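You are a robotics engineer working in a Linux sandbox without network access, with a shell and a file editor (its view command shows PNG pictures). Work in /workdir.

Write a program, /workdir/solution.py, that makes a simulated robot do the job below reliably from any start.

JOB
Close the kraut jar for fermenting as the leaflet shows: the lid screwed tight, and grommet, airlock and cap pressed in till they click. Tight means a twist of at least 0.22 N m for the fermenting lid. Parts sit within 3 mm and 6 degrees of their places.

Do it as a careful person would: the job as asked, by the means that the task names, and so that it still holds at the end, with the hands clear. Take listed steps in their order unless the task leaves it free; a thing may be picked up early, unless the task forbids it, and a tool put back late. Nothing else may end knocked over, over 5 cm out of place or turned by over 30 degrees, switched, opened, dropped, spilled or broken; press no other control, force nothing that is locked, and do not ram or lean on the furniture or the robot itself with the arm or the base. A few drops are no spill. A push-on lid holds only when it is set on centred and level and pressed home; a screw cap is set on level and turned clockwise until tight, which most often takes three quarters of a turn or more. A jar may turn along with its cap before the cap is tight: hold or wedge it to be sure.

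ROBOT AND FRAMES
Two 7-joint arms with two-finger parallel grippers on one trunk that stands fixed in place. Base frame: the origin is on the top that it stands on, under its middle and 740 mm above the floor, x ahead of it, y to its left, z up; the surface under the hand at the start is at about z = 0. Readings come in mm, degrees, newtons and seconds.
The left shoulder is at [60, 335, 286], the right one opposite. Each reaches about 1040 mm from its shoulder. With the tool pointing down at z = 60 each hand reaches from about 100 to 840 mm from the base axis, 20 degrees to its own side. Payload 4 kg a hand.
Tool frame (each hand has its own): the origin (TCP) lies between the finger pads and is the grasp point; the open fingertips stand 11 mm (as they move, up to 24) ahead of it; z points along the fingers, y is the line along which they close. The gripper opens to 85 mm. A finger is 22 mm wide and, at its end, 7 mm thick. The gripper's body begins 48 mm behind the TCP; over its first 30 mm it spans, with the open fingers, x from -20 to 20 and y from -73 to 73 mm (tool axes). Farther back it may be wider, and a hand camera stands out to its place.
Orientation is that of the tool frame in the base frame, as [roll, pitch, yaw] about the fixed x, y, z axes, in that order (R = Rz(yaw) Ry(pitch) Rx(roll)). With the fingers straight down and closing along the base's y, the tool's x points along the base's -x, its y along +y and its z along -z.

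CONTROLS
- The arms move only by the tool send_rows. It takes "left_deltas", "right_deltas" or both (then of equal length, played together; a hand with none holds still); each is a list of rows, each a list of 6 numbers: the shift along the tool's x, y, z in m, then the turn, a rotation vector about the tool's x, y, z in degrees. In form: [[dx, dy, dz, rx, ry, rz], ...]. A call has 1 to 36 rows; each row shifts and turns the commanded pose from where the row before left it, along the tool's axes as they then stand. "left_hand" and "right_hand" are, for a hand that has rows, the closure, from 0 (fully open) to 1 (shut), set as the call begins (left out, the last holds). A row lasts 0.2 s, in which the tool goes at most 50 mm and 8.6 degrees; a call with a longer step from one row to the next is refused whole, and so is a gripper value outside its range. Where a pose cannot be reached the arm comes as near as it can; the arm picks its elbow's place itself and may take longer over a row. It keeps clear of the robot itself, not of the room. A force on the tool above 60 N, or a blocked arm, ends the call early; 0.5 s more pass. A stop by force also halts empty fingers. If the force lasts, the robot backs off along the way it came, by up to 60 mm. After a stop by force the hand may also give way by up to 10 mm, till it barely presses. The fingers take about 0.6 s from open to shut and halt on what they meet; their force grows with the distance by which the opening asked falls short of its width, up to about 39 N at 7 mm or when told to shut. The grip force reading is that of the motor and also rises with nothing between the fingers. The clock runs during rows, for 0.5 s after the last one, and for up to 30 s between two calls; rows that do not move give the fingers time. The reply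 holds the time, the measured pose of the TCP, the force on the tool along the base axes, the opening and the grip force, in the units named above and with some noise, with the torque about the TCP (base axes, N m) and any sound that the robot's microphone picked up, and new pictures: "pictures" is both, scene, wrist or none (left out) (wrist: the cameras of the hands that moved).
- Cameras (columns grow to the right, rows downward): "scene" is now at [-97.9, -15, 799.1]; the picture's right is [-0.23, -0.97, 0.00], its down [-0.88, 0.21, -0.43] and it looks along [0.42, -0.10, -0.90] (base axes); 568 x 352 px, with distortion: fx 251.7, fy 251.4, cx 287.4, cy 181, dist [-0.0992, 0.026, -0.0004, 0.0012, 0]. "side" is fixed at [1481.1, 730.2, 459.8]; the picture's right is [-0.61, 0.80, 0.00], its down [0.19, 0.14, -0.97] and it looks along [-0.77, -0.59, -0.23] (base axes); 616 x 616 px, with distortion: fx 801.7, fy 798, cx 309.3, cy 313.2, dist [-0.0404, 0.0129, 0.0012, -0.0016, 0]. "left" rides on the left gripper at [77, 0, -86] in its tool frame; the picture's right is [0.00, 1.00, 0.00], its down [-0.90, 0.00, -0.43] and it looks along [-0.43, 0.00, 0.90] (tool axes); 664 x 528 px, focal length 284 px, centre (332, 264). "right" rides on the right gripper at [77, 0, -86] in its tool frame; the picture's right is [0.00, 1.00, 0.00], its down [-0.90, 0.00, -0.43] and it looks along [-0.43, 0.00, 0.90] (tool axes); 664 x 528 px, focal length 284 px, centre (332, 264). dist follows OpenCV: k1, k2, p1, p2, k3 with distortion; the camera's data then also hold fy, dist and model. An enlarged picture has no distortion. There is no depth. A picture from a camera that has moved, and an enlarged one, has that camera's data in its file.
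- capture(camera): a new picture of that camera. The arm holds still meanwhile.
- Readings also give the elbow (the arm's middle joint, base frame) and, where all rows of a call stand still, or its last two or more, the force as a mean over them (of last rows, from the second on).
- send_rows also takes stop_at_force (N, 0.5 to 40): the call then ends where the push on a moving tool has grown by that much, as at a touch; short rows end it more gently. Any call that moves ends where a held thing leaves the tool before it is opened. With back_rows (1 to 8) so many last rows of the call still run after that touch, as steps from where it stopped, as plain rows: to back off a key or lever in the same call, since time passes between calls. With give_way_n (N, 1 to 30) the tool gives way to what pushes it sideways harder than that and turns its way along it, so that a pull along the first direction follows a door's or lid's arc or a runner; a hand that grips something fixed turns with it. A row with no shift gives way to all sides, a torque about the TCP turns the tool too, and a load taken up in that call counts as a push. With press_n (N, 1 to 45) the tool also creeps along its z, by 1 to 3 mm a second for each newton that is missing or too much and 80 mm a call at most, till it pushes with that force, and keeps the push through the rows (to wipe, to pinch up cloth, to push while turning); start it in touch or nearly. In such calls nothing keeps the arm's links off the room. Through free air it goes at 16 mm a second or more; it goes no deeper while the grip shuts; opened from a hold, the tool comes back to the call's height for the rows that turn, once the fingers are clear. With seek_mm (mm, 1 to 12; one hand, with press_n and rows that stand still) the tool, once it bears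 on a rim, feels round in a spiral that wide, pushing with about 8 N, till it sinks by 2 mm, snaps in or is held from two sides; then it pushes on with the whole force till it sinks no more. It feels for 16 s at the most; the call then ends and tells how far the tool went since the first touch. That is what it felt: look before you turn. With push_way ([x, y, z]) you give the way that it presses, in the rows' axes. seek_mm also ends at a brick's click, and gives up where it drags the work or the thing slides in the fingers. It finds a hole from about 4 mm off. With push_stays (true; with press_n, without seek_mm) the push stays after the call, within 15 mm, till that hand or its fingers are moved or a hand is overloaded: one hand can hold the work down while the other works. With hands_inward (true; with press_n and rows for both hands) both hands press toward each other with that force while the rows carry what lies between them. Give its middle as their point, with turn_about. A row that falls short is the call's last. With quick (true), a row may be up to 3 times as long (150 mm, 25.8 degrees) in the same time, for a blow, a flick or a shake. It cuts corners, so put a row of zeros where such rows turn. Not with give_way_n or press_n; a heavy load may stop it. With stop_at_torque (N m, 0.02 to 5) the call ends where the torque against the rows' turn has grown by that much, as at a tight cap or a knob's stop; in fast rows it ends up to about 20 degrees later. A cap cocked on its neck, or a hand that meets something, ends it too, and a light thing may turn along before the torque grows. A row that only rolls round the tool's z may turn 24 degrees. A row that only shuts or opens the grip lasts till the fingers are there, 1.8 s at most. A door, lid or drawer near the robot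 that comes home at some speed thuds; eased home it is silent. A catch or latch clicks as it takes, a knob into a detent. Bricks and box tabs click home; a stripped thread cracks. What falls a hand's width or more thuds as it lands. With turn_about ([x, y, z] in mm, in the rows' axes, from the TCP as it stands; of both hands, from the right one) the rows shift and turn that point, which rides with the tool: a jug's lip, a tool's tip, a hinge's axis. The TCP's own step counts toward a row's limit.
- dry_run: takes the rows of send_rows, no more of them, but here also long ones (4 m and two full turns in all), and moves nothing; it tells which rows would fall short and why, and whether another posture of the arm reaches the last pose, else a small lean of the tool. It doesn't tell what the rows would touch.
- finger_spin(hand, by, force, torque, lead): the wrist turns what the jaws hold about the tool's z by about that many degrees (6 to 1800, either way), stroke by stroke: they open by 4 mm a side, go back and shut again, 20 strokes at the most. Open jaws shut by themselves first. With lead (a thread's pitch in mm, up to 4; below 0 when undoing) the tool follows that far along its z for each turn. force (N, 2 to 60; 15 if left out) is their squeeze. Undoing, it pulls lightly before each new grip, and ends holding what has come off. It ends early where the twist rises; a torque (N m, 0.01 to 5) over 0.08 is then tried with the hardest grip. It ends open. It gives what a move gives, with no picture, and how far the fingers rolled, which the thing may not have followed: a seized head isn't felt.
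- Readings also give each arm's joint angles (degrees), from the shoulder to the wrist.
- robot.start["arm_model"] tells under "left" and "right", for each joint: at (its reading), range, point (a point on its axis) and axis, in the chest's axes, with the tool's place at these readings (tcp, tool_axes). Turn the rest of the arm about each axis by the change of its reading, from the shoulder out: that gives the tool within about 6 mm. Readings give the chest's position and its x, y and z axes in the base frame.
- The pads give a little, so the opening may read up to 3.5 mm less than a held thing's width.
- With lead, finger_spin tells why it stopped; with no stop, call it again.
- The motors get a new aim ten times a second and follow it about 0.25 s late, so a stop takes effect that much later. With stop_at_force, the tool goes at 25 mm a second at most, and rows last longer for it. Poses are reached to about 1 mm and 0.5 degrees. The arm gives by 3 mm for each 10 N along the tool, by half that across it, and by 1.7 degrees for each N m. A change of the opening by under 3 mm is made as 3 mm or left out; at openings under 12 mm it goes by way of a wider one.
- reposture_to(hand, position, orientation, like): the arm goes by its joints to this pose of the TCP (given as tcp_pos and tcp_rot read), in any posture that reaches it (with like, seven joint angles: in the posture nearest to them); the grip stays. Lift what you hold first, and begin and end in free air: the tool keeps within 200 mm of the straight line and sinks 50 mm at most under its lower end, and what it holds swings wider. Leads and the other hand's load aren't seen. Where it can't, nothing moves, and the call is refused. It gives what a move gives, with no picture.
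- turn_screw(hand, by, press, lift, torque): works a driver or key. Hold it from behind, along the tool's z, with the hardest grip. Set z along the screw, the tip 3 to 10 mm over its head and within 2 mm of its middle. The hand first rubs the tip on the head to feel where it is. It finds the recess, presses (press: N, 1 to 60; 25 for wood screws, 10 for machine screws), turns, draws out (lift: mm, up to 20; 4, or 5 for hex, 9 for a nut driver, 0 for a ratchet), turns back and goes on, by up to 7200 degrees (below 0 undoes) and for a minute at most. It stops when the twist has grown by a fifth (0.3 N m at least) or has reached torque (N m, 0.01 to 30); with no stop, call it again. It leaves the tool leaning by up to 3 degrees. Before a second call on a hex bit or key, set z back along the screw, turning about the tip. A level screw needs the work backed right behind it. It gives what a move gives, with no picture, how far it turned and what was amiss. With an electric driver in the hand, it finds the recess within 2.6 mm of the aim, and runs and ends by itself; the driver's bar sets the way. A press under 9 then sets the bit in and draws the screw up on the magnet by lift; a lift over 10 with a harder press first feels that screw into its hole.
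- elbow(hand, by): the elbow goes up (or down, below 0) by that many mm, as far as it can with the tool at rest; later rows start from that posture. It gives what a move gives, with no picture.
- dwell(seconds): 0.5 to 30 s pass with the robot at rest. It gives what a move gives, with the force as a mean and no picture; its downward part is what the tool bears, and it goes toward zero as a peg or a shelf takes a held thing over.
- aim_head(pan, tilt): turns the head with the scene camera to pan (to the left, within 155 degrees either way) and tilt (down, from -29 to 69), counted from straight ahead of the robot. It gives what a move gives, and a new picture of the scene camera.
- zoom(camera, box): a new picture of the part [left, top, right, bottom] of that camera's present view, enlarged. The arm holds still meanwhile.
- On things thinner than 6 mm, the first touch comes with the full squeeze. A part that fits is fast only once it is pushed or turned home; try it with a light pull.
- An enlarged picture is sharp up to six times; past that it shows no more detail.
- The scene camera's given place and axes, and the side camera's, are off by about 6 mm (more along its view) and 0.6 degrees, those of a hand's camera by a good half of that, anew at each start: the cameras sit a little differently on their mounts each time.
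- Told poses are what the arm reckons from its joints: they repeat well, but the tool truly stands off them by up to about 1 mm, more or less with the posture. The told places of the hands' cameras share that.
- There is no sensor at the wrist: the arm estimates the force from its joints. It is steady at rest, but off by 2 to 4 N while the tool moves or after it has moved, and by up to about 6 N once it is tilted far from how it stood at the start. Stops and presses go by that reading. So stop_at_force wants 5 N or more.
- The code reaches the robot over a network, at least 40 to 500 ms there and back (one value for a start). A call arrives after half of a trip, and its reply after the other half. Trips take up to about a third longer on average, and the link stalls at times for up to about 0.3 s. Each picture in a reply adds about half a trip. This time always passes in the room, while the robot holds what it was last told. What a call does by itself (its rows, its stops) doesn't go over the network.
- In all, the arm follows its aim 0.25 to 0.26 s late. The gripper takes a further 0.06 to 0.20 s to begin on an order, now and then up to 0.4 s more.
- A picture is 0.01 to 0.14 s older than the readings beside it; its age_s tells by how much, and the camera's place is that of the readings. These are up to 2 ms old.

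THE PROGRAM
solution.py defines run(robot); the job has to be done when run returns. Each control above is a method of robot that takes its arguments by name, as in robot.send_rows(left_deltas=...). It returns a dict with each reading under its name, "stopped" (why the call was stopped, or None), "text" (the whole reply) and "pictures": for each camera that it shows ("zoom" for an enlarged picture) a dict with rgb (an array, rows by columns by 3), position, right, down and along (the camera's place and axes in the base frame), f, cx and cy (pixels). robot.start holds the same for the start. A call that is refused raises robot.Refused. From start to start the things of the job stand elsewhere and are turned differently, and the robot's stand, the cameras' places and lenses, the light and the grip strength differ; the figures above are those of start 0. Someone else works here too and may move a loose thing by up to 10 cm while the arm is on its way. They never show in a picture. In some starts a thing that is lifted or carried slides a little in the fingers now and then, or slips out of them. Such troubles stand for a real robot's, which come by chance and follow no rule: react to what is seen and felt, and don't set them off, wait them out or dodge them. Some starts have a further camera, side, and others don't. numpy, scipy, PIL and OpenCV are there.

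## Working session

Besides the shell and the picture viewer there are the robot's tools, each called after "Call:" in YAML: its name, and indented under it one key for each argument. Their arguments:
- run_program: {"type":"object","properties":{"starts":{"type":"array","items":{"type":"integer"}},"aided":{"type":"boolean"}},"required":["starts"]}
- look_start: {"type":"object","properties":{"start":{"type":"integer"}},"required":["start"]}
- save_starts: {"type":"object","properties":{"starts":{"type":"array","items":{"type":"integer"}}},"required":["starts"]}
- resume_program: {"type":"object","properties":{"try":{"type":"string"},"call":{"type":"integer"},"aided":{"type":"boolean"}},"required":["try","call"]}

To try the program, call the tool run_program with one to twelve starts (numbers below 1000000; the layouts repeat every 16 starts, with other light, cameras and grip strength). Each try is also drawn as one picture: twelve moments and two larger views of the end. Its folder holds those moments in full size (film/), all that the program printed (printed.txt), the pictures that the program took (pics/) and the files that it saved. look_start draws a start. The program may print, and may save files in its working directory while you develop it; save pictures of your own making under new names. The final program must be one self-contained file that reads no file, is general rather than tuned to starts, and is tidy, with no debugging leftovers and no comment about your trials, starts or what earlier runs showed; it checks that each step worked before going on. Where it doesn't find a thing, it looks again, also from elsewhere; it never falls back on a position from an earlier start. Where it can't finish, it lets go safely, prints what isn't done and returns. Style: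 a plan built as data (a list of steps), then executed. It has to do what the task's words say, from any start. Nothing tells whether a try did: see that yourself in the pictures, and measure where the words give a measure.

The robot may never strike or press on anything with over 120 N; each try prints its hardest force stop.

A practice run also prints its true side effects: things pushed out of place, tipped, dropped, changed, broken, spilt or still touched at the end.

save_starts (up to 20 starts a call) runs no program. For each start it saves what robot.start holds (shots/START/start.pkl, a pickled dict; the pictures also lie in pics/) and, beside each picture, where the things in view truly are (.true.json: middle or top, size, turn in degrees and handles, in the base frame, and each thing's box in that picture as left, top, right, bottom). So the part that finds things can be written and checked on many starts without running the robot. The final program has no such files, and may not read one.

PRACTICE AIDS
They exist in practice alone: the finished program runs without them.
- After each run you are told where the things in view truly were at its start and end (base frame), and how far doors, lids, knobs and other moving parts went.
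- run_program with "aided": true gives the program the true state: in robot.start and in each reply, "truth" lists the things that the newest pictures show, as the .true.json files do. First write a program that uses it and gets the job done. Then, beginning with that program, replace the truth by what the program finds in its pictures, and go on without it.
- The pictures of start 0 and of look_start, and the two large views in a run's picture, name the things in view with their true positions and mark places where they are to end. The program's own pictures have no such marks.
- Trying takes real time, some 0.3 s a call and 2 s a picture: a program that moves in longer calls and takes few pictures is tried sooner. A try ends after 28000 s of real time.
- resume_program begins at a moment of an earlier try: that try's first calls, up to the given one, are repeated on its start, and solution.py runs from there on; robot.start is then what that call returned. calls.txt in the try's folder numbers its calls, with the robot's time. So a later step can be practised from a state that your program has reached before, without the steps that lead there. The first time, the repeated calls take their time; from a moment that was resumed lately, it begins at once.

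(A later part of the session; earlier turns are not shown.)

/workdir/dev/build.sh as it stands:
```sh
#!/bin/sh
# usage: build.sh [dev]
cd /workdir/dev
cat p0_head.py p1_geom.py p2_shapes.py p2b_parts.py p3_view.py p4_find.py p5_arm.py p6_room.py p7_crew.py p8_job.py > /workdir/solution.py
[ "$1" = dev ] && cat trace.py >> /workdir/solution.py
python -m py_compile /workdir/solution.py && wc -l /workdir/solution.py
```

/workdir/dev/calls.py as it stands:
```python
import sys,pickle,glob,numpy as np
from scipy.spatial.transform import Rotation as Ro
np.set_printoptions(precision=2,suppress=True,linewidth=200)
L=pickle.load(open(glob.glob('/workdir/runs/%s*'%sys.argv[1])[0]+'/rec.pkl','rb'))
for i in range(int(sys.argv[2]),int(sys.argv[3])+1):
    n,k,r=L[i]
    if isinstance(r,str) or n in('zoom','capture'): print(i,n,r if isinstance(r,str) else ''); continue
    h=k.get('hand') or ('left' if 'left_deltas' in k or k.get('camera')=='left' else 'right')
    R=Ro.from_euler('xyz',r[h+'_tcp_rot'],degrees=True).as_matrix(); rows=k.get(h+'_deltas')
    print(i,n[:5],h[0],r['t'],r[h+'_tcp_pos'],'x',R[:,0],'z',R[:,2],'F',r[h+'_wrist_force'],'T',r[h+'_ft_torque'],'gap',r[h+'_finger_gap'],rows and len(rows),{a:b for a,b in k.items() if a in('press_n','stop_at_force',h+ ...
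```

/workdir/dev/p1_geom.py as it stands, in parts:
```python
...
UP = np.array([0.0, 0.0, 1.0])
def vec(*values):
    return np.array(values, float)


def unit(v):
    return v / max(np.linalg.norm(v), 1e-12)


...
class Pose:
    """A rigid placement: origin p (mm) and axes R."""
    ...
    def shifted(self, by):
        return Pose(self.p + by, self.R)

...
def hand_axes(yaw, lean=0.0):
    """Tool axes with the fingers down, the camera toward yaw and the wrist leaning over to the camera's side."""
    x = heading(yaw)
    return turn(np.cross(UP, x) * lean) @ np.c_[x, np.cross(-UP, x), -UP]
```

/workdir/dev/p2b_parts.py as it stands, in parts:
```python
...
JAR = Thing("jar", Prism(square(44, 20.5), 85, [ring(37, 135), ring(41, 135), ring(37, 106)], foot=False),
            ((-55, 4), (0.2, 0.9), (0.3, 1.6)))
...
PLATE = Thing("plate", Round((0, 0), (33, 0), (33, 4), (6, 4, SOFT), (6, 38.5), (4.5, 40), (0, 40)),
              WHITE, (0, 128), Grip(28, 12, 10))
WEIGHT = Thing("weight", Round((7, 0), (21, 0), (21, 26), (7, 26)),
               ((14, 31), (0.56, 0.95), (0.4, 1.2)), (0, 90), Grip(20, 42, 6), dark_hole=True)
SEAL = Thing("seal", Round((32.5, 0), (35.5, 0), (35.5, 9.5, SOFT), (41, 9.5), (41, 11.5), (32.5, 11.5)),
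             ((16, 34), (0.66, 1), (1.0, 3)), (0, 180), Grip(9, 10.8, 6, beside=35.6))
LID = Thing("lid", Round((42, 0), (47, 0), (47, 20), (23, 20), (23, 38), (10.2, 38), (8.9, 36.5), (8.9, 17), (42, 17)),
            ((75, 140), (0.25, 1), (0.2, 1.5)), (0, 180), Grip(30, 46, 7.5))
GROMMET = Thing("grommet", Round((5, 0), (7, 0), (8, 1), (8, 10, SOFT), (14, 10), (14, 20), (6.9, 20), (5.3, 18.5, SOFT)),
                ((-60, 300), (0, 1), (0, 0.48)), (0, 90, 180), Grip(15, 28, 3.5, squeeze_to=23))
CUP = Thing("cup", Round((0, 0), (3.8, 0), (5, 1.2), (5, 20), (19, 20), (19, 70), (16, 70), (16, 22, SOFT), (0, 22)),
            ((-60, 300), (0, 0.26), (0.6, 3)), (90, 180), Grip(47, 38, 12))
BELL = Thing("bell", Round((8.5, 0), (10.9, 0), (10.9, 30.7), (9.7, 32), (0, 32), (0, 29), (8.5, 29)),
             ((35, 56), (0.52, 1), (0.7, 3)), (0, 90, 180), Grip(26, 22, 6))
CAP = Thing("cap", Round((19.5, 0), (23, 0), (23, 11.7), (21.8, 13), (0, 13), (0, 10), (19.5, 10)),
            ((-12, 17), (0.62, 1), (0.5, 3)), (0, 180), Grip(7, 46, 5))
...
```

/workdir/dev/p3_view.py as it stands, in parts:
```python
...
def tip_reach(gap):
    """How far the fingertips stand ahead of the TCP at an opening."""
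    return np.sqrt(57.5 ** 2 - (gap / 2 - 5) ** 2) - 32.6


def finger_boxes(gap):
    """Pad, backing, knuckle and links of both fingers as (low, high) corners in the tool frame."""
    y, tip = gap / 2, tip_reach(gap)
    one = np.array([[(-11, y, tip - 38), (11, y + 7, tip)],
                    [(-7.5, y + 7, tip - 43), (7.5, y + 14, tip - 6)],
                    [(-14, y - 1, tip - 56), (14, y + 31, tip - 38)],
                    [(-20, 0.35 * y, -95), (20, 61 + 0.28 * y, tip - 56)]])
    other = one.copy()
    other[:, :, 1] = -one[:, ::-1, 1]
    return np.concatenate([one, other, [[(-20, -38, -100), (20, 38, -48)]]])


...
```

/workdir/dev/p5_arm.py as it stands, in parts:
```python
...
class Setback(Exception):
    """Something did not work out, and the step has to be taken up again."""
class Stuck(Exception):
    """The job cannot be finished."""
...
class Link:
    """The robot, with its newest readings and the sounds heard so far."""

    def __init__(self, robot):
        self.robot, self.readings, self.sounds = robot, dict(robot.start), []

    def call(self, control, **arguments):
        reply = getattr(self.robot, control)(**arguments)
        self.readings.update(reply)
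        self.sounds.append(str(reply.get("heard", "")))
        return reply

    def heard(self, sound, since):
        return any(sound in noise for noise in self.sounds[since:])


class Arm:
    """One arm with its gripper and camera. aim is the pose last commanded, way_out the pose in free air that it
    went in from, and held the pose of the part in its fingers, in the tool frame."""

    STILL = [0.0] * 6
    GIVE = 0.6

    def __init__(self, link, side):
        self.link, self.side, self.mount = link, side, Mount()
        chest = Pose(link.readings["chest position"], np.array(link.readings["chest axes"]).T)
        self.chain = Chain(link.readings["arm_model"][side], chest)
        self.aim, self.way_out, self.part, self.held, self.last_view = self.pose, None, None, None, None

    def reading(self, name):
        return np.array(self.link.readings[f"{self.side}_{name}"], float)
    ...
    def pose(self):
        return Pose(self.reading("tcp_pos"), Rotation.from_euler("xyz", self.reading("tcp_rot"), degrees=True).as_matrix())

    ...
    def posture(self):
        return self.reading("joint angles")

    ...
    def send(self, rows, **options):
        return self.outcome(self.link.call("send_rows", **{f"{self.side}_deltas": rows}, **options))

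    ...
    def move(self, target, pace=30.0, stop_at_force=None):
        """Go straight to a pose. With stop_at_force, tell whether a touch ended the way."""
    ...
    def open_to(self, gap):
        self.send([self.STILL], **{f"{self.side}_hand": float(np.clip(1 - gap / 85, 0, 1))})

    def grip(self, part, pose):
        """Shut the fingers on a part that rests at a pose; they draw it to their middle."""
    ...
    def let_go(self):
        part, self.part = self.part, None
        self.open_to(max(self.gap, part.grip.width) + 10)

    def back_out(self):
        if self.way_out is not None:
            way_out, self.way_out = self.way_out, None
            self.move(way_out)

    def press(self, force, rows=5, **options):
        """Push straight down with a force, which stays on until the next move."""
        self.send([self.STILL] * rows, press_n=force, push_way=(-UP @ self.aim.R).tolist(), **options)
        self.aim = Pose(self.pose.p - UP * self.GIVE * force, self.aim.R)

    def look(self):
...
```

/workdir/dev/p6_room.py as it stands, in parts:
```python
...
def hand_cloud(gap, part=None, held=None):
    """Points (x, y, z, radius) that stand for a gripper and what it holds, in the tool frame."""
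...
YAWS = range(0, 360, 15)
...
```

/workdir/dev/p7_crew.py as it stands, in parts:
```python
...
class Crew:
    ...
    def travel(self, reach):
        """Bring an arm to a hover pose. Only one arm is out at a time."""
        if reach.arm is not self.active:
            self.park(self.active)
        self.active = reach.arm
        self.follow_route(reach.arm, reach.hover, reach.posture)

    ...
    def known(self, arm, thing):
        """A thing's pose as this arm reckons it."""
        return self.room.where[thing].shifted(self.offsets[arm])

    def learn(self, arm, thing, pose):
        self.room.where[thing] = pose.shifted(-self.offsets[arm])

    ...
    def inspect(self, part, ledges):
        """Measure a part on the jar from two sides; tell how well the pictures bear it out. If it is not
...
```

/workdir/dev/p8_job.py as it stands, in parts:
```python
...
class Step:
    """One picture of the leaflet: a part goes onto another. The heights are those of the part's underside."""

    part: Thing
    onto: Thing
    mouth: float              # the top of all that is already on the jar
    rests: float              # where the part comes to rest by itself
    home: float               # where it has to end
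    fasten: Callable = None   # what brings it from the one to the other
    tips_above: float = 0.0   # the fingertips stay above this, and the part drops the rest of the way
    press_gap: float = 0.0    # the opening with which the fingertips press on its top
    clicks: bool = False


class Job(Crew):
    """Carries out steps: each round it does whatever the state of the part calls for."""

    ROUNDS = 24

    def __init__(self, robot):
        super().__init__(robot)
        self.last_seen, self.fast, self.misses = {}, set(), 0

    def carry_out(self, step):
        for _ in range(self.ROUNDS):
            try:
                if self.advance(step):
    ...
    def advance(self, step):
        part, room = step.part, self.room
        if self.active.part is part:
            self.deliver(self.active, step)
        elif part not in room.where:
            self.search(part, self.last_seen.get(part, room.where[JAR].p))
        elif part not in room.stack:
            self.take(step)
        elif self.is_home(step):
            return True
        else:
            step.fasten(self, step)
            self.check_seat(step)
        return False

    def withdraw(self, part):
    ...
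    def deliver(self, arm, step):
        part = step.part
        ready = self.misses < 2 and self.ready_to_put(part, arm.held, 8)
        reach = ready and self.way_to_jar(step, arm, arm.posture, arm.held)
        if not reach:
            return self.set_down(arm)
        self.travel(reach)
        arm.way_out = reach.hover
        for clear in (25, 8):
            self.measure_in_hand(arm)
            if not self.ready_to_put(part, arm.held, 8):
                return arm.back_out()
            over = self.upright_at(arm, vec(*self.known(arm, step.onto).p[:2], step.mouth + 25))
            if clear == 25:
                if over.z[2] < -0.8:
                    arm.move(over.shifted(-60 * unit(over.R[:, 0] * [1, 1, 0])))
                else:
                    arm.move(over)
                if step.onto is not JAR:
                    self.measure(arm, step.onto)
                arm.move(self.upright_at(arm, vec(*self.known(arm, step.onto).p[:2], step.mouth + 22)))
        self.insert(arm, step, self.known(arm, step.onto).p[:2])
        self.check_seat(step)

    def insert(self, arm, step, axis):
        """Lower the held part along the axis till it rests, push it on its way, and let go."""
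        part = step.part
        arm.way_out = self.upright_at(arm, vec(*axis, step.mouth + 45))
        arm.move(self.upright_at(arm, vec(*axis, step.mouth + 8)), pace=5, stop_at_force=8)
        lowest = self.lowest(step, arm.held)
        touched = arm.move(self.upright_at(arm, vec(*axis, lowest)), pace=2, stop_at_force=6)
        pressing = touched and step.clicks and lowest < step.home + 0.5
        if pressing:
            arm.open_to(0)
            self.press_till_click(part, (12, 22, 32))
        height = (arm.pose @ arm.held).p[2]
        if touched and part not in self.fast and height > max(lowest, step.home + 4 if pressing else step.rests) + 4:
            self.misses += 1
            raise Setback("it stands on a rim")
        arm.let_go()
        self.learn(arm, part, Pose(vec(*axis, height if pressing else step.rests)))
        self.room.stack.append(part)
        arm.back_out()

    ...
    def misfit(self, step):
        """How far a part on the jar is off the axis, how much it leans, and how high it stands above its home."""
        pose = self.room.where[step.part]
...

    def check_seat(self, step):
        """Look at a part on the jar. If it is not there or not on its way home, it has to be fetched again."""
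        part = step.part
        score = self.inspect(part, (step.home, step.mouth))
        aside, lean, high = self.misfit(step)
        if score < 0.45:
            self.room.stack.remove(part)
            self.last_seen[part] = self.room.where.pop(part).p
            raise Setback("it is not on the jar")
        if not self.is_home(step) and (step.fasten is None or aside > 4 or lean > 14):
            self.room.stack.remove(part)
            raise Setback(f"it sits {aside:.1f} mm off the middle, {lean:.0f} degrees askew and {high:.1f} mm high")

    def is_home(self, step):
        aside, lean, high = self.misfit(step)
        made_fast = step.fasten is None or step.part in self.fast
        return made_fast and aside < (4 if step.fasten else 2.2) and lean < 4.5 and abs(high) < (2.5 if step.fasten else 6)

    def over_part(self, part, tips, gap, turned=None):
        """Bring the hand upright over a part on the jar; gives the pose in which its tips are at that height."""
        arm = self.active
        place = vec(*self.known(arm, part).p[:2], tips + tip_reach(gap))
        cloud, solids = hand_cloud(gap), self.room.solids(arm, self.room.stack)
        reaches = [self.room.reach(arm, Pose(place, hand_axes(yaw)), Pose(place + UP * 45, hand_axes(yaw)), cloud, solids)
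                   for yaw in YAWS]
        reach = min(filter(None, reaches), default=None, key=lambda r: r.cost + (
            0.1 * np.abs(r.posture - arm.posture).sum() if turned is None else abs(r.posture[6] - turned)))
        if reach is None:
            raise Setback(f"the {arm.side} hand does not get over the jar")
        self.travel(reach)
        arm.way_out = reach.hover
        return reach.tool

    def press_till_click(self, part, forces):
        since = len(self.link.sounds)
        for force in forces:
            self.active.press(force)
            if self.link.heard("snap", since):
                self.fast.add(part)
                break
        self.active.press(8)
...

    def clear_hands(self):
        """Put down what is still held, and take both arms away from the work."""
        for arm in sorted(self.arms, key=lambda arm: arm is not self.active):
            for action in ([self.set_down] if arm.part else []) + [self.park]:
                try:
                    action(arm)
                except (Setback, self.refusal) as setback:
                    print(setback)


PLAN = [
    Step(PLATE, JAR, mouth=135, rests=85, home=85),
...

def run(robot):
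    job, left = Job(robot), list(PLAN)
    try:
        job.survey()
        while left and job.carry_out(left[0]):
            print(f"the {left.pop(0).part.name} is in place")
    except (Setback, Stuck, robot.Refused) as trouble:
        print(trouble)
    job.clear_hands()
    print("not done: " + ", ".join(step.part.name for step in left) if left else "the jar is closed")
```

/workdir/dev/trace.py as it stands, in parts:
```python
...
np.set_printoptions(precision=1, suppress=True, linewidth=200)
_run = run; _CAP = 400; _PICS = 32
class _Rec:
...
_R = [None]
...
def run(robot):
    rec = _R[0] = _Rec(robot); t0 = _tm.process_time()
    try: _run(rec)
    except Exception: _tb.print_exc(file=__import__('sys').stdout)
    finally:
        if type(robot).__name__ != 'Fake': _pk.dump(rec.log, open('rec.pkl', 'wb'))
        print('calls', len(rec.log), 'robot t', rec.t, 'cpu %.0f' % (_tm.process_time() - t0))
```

View /tmp/r0.png

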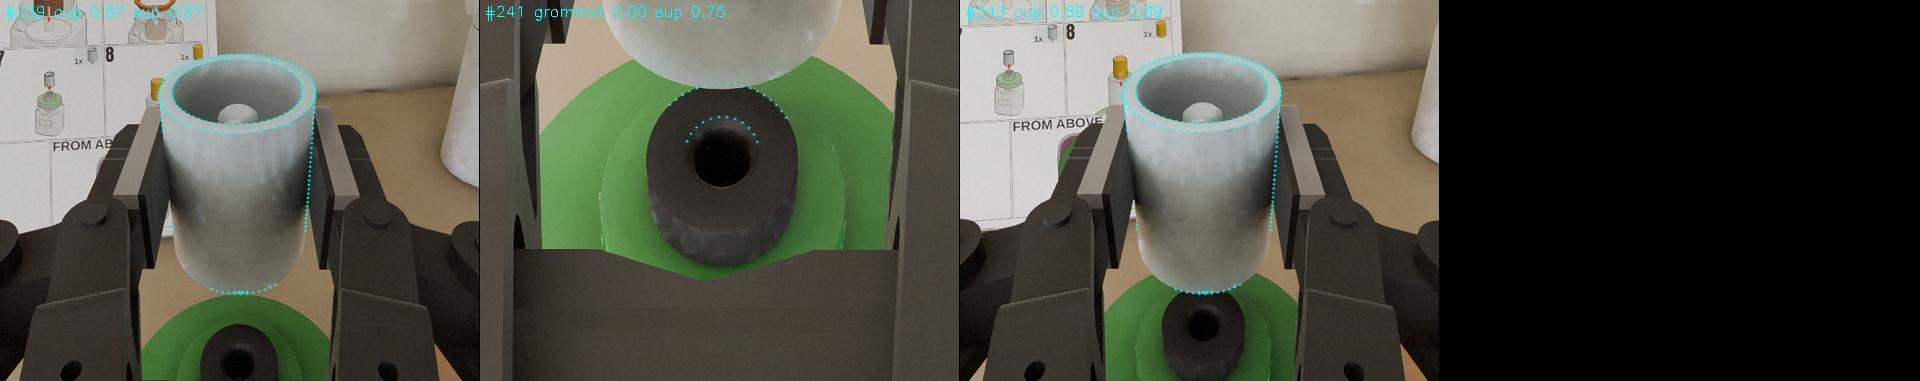

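```bash
cd /workdir; for s in 0 1 2; do echo == $s; grep -A400 "the weight is in place" runs/016_start$s/printed.txt | grep -B400 "the seal is in place" | cut -c1-170 | grep -v "in hand\|plan"; done; python dev/calls.py 016_start0 117 123 | cut -c1-45,95-250
```

```text
== 0
the weight is in place
  #92 t246 measure right seal 0.79 [ 471.  -208.8    0. ] tilt 0.0 change [ 1.  -0.5  0. ]
  #95 t252 grip seal 10.8 38.7 [ 505.4 -218.3   27.8] [  0.3 -35.6  27.8]
     #104 send_rows [415.1, -84.4, 159.2] F [1.6, -0.4, -0.9] gap 10.3   stopped in row 9 (right hand): the force on the tool changed by as much as was asked; the 
  #111 t277 inspect seal 0.77 [388.8 -58.8 131.2] tilt 0.2 from jar [0.1 0.4]
     #115 send_rows [388.4, -58.7, 159.5] F [1.5, 0.3, 0.6] gap 66.8   stopped in row 8 (right hand): the force on the tool changed by as much as was asked; the 
     #116 send_rows press 25 [389.0, -57.7, 154.5] F [-3.4, -0.9, 25.3] gap 69.6   
     #117 send_rows press 45 [390.0, -56.8, 153.7] F [-6.7, -2.4, 45.2] gap 71.2   
     #118 send_rows press 8 [389.4, -58.1, 157.4] F [1.1, 1.5, -0.9] gap 67.2   stopped in row 5 (right hand): the held thing left the tool; the commanded pose is now the
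  #125 t299 inspect seal 0.74 [389.1 -58.9 126.1] tilt 0.4 from jar [0.3 0.3]
     #129 send_rows [389.0, -59.0, 155.4] F [1.1, -0.3, -0.8] gap 67.2   stopped in row 8 (right hand): the force on the tool changed by as much as was asked; the 
     #130 send_rows press 25 [389.7, -59.5, 154.5] F [-4.6, -5.8, 24.9] gap 69.6   
     #131 send_rows press 45 [389.9, -59.6, 153.7] F [-7.3, -9.9, 45.0] gap 71.5   
     #132 send_rows press 8 [388.6, -59.1, 157.9] F [0.5, 0.5, 0.3] gap 57.6   stopped in row 5 (right hand): the held thing left the tool; the commanded pose is now the
  #139 t320 inspect seal 0.75 [389.5 -58.9 126. ] tilt 0.4 from jar [0.7 0.3]
     #144 send_rows press 25 [390.0, -58.7, 154.6] F [-3.2, -3.8, 25.1] gap 69.1   
     #145 send_rows press 45 [390.4, -57.5, 153.3] F [-7.0, -5.5, 44.8] gap 72.0   
     #146 send_rows press 8 [390.7, -57.2, 157.3] F [1.2, 0.1, -1.3] gap 67.2   stopped in row 5 (right hand): the held thing left the tool; the commanded pose is now the
  #153 t342 inspect seal 0.74 [389.6 -58.6 126.1] tilt 0.4 from jar [0.8 0.6]
the seal is in place
== 1
the weight is in place
  #117 t310 measure right seal 0.90 [500.2 -99.2   0. ] tilt 0.0 change [-0.3 -0.2  0. ]
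  #120 t316 grip seal 10.8 44.4 [535.6 -99.6  28. ] [  0.5 -35.6  28.1]
     #129 send_rows [423.7, -58.4, 160.4] F [1.3, 0.0, -0.9] gap 10.4   stopped in row 8 (right hand): the force on the tool changed by as much as was asked; the 
  #136 t340 inspect seal 0.71 [388.9 -57.7 134.1] tilt 0.8 from jar [0.7 0.8]
     #140 send_rows [389.5, -57.9, 159.9] F [-2.8, 0.7, 0.9] gap 67.6   stopped in row 8 (right hand): the force on the tool changed by as much as was asked; the 
     #141 send_rows press 25 [389.7, -57.2, 153.9] F [-4.6, -3.2, 24.7] gap 69.2   
     #142 send_rows press 45 [389.6, -56.2, 152.9] F [-9.5, -3.9, 43.4] gap 70.9   
     #143 send_rows press 8 [390.1, -55.5, 156.6] F [-0.2, 1.6, -2.1] gap 67.6   stopped in row 5 (right hand): the held thing left the tool; the commanded pose is now th
  #150 t363 inspect seal 0.88 [388.7 -58.7 126.1] tilt 0.8 from jar [ 0.4 -0.2]
the seal is in place
== 2
the weight is in place
  #89 t250 measure right seal 0.90 [391.2 104.8   0. ] tilt 0.0 change [-3.3  0.1  0. ]
  #92 t257 grip seal 10.4 42.9 [416.1  79.9  27.9] [  0.  -35.6  27.8]
     #101 send_rows [421.7, -138.6, 161.2] F [0.2, -1.0, 0.9] gap 10.4   stopped in row 8 (right hand): the force on the tool changed by as much as was asked; the 
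  #108 t279 inspect seal 0.88 [ 403.5 -107.3  133.5] tilt 0.6 from jar [-0.2 -0.8]
     #112 send_rows [404.1, -107.0, 161.8] F [1.2, -0.6, 1.4] gap 66.8   stopped in row 6 (right hand): the force on the tool changed by as much as was asked; the 
     #113 send_rows press 25 [405.0, -106.1, 154.7] F [-0.8, -2.4, 20.7] gap 68.8   
     #114 send_rows press 45 [405.6, -105.9, 153.0] F [-5.5, -4.6, 44.9] gap 72.0   
     #115 send_rows press 8 [404.5, -106.5, 154.8] F [1.4, 0.9, 8.1] gap 67.6   
     #116 send_rows [402.3, -108.5, 196.2] F [-0.4, 0.0, 1.3] gap 66.8   stopped in row 2 (right hand): the held thing left the tool; the commanded pose is now the
  #122 t302 inspect seal 0.94 [ 404.4 -106.6  126.3] tilt 0.5 from jar [ 0.7 -0.1]
the seal is in place
117 send_ r 287.2 [390.0, -56.8, 153.7] x [ 02.4, 45.2] T [-1.16, 0.78, -0.16] gap 71.2 5 {'press_n': 45}  
118 send_ r 288.9 [389.4, -58.1, 157.4] x [ 09] T [-0.32, 0.27, -0.12] gap 67.2 5 {'press_n': 8}  stopped in row 5 (right hand): the held thing left the tool;
119 send_ r 290.0 [388.9, -58.9, 205.1] x [ 0.7] T [0.04, 0.49, 0.07] gap 67.2 2 {}  
120 send_ r 290.9 [388.6, -59.2, 199.4] x [ 05] T [-0.02, 0.44, 0.16] gap 67.2 1 {}  
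121 send_ r 292.1 [388.6, -59.1, 199.6] x [ 05] T [-0.01, 0.44, 0.18] gap 85.2 1 {'right_hand': 0.0}  
122 repos r 293.0 [388.6, -59.1, 199.5] x [ 05] T [0.0, 0.43, 0.17] gap 85.2 None {}  
123 zoom 
```

```bash
cd /workdir/dev; python - <<'EOF'
import re
def sub(f,a,b):
    s=open(f).read(); assert s.count(a)==1,(f,a,s.count(a)); open(f,'w').write(s.replace(a,b))
sub('p3_view.py',"""                    [(-20, 0.35 * y, -95), (20, 61 + 0.28 * y, tip - 56)]])""",
"""                    [(-20, min(y, 0.6 * y + 4), -60), (20, 61 + 0.28 * y, tip - 56)],
                    [(-20, 0, -100), (20, 61 + 0.28 * y, -56)]])""")
sub('p3_view.py',"""    return np.concatenate([one, other, [[(-20, -38, -100), (20, 38, -48)]]])""","""    return np.concatenate([one, other])""")
sub('p3_view.py','Pad, backing, knuckle and links of both','Pad, backing, knuckle, links and body of both')
sub('p5_arm.py','''    """The robot, with its newest readings and the sounds heard so far."""

    def __init__(self, robot):
        self.robot, self.readings, self.sounds = robot, dict(robot.start), []
''','''    """The robot with its newest readings. clicks counts the fits heard to snap home, less those heard to pop out."""

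    def __init__(self, robot):
        self.robot, self.readings, self.clicks = robot, dict(robot.start), 0
''')
sub('p5_arm.py','''        self.sounds.append(str(reply.get("heard", "")))
        return reply

    def heard(self, sound, since):
        return any(sound in noise for noise in self.sounds[since:])
''','''        heard = str(reply.get("heard", ""))
        self.clicks += heard.count("snap") - heard.count("pop")
        return reply
''')
sub('p5_arm.py','''    GIVE = 0.6
''','''    GIVE = 0.6    # mm by which the aim lies deeper than the tool for each newton that it presses
    SPLAY = 0.25  # the share of a downward push that the yielding joints turn outward
''')
sub('p5_arm.py','''    def press(self, force, rows=5, **options):
        """Push straight down with a force, which stays on until the next move."""
        self.send([self.STILL] * rows, press_n=force, push_way=(-UP @ self.aim.R).tolist(), **options)
        self.aim = Pose(self.pose.p - UP * self.GIVE * force, self.aim.R)
''','''    def press(self, force, splay=SPLAY):
        """Push down with a force, which stays on until the next move. Aiming inward keeps side loads off the work."""
        way = unit(splay * unit((self.chain.shoulder - self.pose.p) * [1, 1, 0]) - UP)
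        self.send([self.STILL] * 5, press_n=force, push_way=(way @ self.aim.R).tolist())
        self.aim = Pose(self.pose.p + way * self.GIVE * force, self.aim.R)
''')
f='p8_job.py'
sub(f,'''    clicks: bool = False
''','''    clicks: bool = False
    play: float = 4.0         # how far off the axis it may end
    stray: float = 4.0        # farther off than this, it is taken up and put on again
''')
sub(f,'''    ROUNDS = 24
''','''    ROUNDS = 30
    ATTEMPTS = 4
''')
sub(f,'''        self.last_seen, self.fast, self.misses = {}, set(), 0

    def carry_out(self, step):
''','''        self.last_seen, self.misses, self.attempts, self.checked = {}, 0, 0, False

    def carry_out(self, step):
        self.link.clicks, self.attempts, self.checked, self.fast = 0, 0, False, False
''')
sub(f,'''        elif self.is_home(step):
            return True
        else:
            step.fasten(self, step)
            self.check_seat(step)
        return False
''','''        elif not self.checked:
            self.check_seat(step)
        elif self.is_home(step):
            return True
        elif self.attempts == self.ATTEMPTS:
            raise Stuck(f"the {part.name} does not go home")
        else:
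            self.attempts, self.checked = self.attempts + 1, False
            step.fasten(self, step)
        return False
''')
sub(f,'''self.known(arm, step.onto).p[:2])
        self.check_seat(step)
''','''self.known(arm, step.onto).p[:2])
''')
sub(f,'''        pressing = touched and step.clicks and lowest < step.home + 0.5
        if pressing:
            arm.open_to(0)
            self.press_till_click(part, (12, 22, 32))
        height = (arm.pose @ arm.held).p[2]
        if touched and part not in self.fast and height > max(lowest, step.home + 4 if pressing else step.rests) + 4:
            self.misses += 1
            raise Setback("it stands on a rim")
        arm.let_go()
        self.learn(arm, part, Pose(vec(*axis, height if pressing else step.rests)))
        self.room.stack.append(part)
''','''        if touched and step.clicks:
            arm.press(8, splay=0)
        if touched and (arm.pose @ arm.held).p[2] > max(lowest, step.rests) + 4:
            self.misses += 1
            raise Setback("it stands on a rim")
        arm.let_go()
        self.learn(arm, part, Pose(vec(*axis, step.rests)))
        self.room.stack.append(part)
        self.checked, self.fast = False, False
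''')
s=open(f).read()
a=s.index('    def check_seat(self, step):'); b=s.index('    def clear_hands(self):')
s=s[:a]+'''    def check_seat(self, step):
        """Look at a part on the jar. If it is not there or not on its way home, it has to be fetched again."""
        part = step.part
        score = self.inspect(part, (step.home, step.mouth))
        aside, lean, high = self.misfit(step)
        self.checked = True
        if score < 0.45:
            self.room.stack.remove(part)
            self.last_seen[part] = self.room.where.pop(part).p
            raise Setback("it is not on the jar")
        if not self.is_home(step) and (step.fasten is None or aside > step.stray or lean > 14):
            self.room.stack.remove(part)
            raise Setback(f"it sits {aside:.1f} mm off the middle, {lean:.0f} degrees askew and {high:.1f} mm high")

    def is_home(self, step):
        aside, lean, high = self.misfit(step)
        loose = step.rests == step.home
        held = self.link.clicks > 0 if step.clicks else self.fast or loose
        return held and aside < step.play + 0.4 * self.attempts and lean < 4.5 and abs(high) < (6 if loose else 2.5)

    def hover_over(self, thing, tips, gap, dislike=lambda reach: 0):
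        """Bring the hand upright over a thing's axis; gives the pose in which its tips are at that height."""
        arm = self.active
        place = vec(*self.known(arm, thing).p[:2], tips + tip_reach(gap))
        cloud, solids = hand_cloud(gap), self.room.solids(arm, self.room.stack)
        reaches = [self.room.reach(arm, Pose(place, hand_axes(yaw)), Pose(place + UP * 45, hand_axes(yaw)), cloud, solids)
                   for yaw in YAWS]
        reach = min(filter(None, reaches), default=None,
                    key=lambda r: r.cost + 0.1 * np.abs(r.posture - arm.posture).sum() + dislike(r))
        if reach is None:
            raise Setback(f"the {arm.side} hand does not get over the jar")
        self.travel(reach)
        arm.way_out = reach.hover
        return reach.tool

    def centre(self, step):
        """Shut the fingers over the jar's axis on the top of the stem, which draws the plate and its load there."""
        arm, room = self.active, self.room
        off = (room.where[PLATE].p - room.where[JAR].p) * [1, 1, 0]
        tool = self.hover_over(JAR, step.home + 32, 12, lambda reach: 300 * abs(unit(off) @ reach.tool.R[:, 0]))
        opening = 20 + 2 * np.linalg.norm(off)
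        arm.open_to(opening)
        if arm.move(tool, pace=5, stop_at_force=8):
            raise Setback("the fingers met something on the way down")
        arm.open_to(10)
        arm.open_to(opening)
        for thing in room.stack[1:]:
            room.where[thing] = room.where[thing].shifted(-off)
        arm.back_out()

    def press_home(self, step):
        """Press on the part's top with the fingertips, harder step by step. A held part would be levered on."""
        arm, part = self.active, step.part
        top = step.home + part.shape.height
        tool = self.hover_over(part, top, step.press_gap)
        arm.open_to(step.press_gap)
        if not arm.move(tool.shifted(UP * (step.rests - step.home + 8)), pace=5, stop_at_force=8):
            arm.move(tool.shifted(-UP * 2), pace=2, stop_at_force=8)
        for force in range(9, 46, 4 if step.clicks else 12):
            arm.press(force)
            if step.clicks and self.link.clicks > 0:
                break
        high = arm.pose.p[2] - tip_reach(arm.gap) - top
        self.room.where[part].p[2], self.fast = step.home + max(high, 0), high < 2.5
        for lighter in (0.6 * force, 6):
            arm.press(lighter)
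        arm.back_out()

    def screw_tight(self, step):
        """Take the lid by its knob and turn it clockwise till the twist is well over what is asked."""
        arm, part = self.active, step.part
        knob = self.room.where[part].p[2] + part.grip.level - part.grip.bite
        tool = self.hover_over(part, knob + 1, part.grip.width, lambda reach: abs(reach.posture[6]))
        arm.open_to(part.grip.width + 14)
        if arm.move(tool, pace=5, stop_at_force=8):
            raise Setback("the fingers met something on the way down")
        for _ in range(3):
            reply = self.link.call("finger_spin", hand=arm.side, by=720, force=30, torque=0.45, lead=4)
            if reply["stopped"]:
                break
        arm.aim = arm.pose
        self.fast = "rose to the torque" in str(reply["stopped"])
        if self.fast:
            self.room.where[part].p[2] = step.home
        arm.way_out = arm.aim.shifted(UP * 50)
        arm.open_to(part.grip.width + 14)
        arm.back_out()

'''+s[b:]
a=s.index('PLAN = ['); b=s.index('def run(robot):')
s=s[:a]+'''SEAT_PLATE = Step(PLATE, JAR, mouth=135, rests=85, home=85, fasten=Job.centre, play=1.2, stray=12)
PLAN = [
    SEAT_PLATE,
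    Step(WEIGHT, PLATE, mouth=135, rests=89, home=89, tips_above=131, play=14),
    SEAT_PLATE,  # the weight may shift the plate as it lands
    Step(SEAL, JAR, mouth=135, rests=132.5, home=126, fasten=Job.press_home, press_gap=67),
    Step(LID, SEAL, mouth=138, rests=128, home=122, fasten=Job.screw_tight),
    Step(GROMMET, LID, mouth=160, rests=151, home=150, fasten=Job.press_home, tips_above=160.5, clicks=True),
    Step(CUP, GROMMET, mouth=170, rests=151.5, home=150, fasten=Job.press_home, press_gap=25, clicks=True),
    Step(BELL, CUP, mouth=220, rests=185, home=185, tips_above=222),
    Step(CAP, CUP, mouth=220, rests=211.5, home=210.5, fasten=Job.press_home, clicks=True),
]


'''+s[b:]
s=s.replace('''        self.last_seen, self.misses, self.attempts, self.checked = {}, 0, 0, False
''','''        self.last_seen, self.misses, self.attempts, self.checked, self.fast = {}, 0, 0, False, False
''')
open(f,'w').write(s)
t=open('trace.py').read()
t=t.replace("_run = run; _CAP = 400; _PICS = 32","""_run = run; _CAP = 650; _PICS = 45
import builtins as _b
_TXT = []
def print(*a, **k):
    _TXT.append(' '.join(map(str, a)))
    if not _TXT[-1].startswith('  ') and 'is in place' not in _TXT[-1] or _ECHO: _b.print(*a, **k)
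_ECHO = False""")
t=t.replace("_pk.dump(rec.log, open('rec.pkl', 'wb'))","_pk.dump(rec.log, open('rec.pkl', 'wb')); open('trace.txt', 'w').write('\\n'.join(_TXT))")
t=t.replace("'cpu %.0f' % (_tm.process_time() - t0))","'cpu %.0f' % (_tm.process_time() - t0), 'heard', [(i, l[2]['heard']) for i, l in enumerate(rec.log) if isinstance(l[2], dict) and l[2].get('heard')])")
t=t.replace("    rec = _R[0] = _Rec(robot);","    global _ECHO; _ECHO = type(robot).__name__ == 'Fake'\n    rec = _R[0] = _Rec(robot);")
open('trace.py','w').write(t)
EOF
./build.sh dev; sed -n '/def insert/,/def set_down/p' p8_job.py
```

```text
1866 /workdir/solution.py
    def insert(self, arm, step, axis):
        """Lower the held part along the axis till it rests, push it on its way, and let go."""
        part = step.part
        arm.way_out = self.upright_at(arm, vec(*axis, step.mouth + 45))
        arm.move(self.upright_at(arm, vec(*axis, step.mouth + 8)), pace=5, stop_at_force=8)
        lowest = self.lowest(step, arm.held)
        touched = arm.move(self.upright_at(arm, vec(*axis, lowest)), pace=2, stop_at_force=6)
        if touched and step.clicks:
            arm.press(8, splay=0)
        if touched and (arm.pose @ arm.held).p[2] > max(lowest, step.rests) + 4:
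            self.misses += 1
            raise Setback("it stands on a rim")
        arm.let_go()
        self.learn(arm, part, Pose(vec(*axis, step.rests)))
        self.room.stack.append(part)
        self.checked, self.fast = False, False
        arm.back_out()

    def set_down(self, arm):
```

```bash
cd /workdir/dev; python - <<'EOF'
def sub(f,a,b):
    s=open(f).read(); assert s.count(a)==1,(f,a,s.count(a)); open(f,'w').write(s.replace(a,b))
f='p8_job.py'
sub(f,'''        if touched and step.clicks:
            arm.press(8, splay=0)
''','''        for _ in range(3):
            if touched and step.clicks and (arm.pose @ arm.held).p[2] > step.rests + 2:
                arm.press(9, splay=0)
''')
sub(f,'step.home + 32, 12,','step.home + 33, 12,')
EOF
./build.sh dev; cp ../solution.py /tmp/sol_a.py
```

```text
1867 /workdir/solution.py
```

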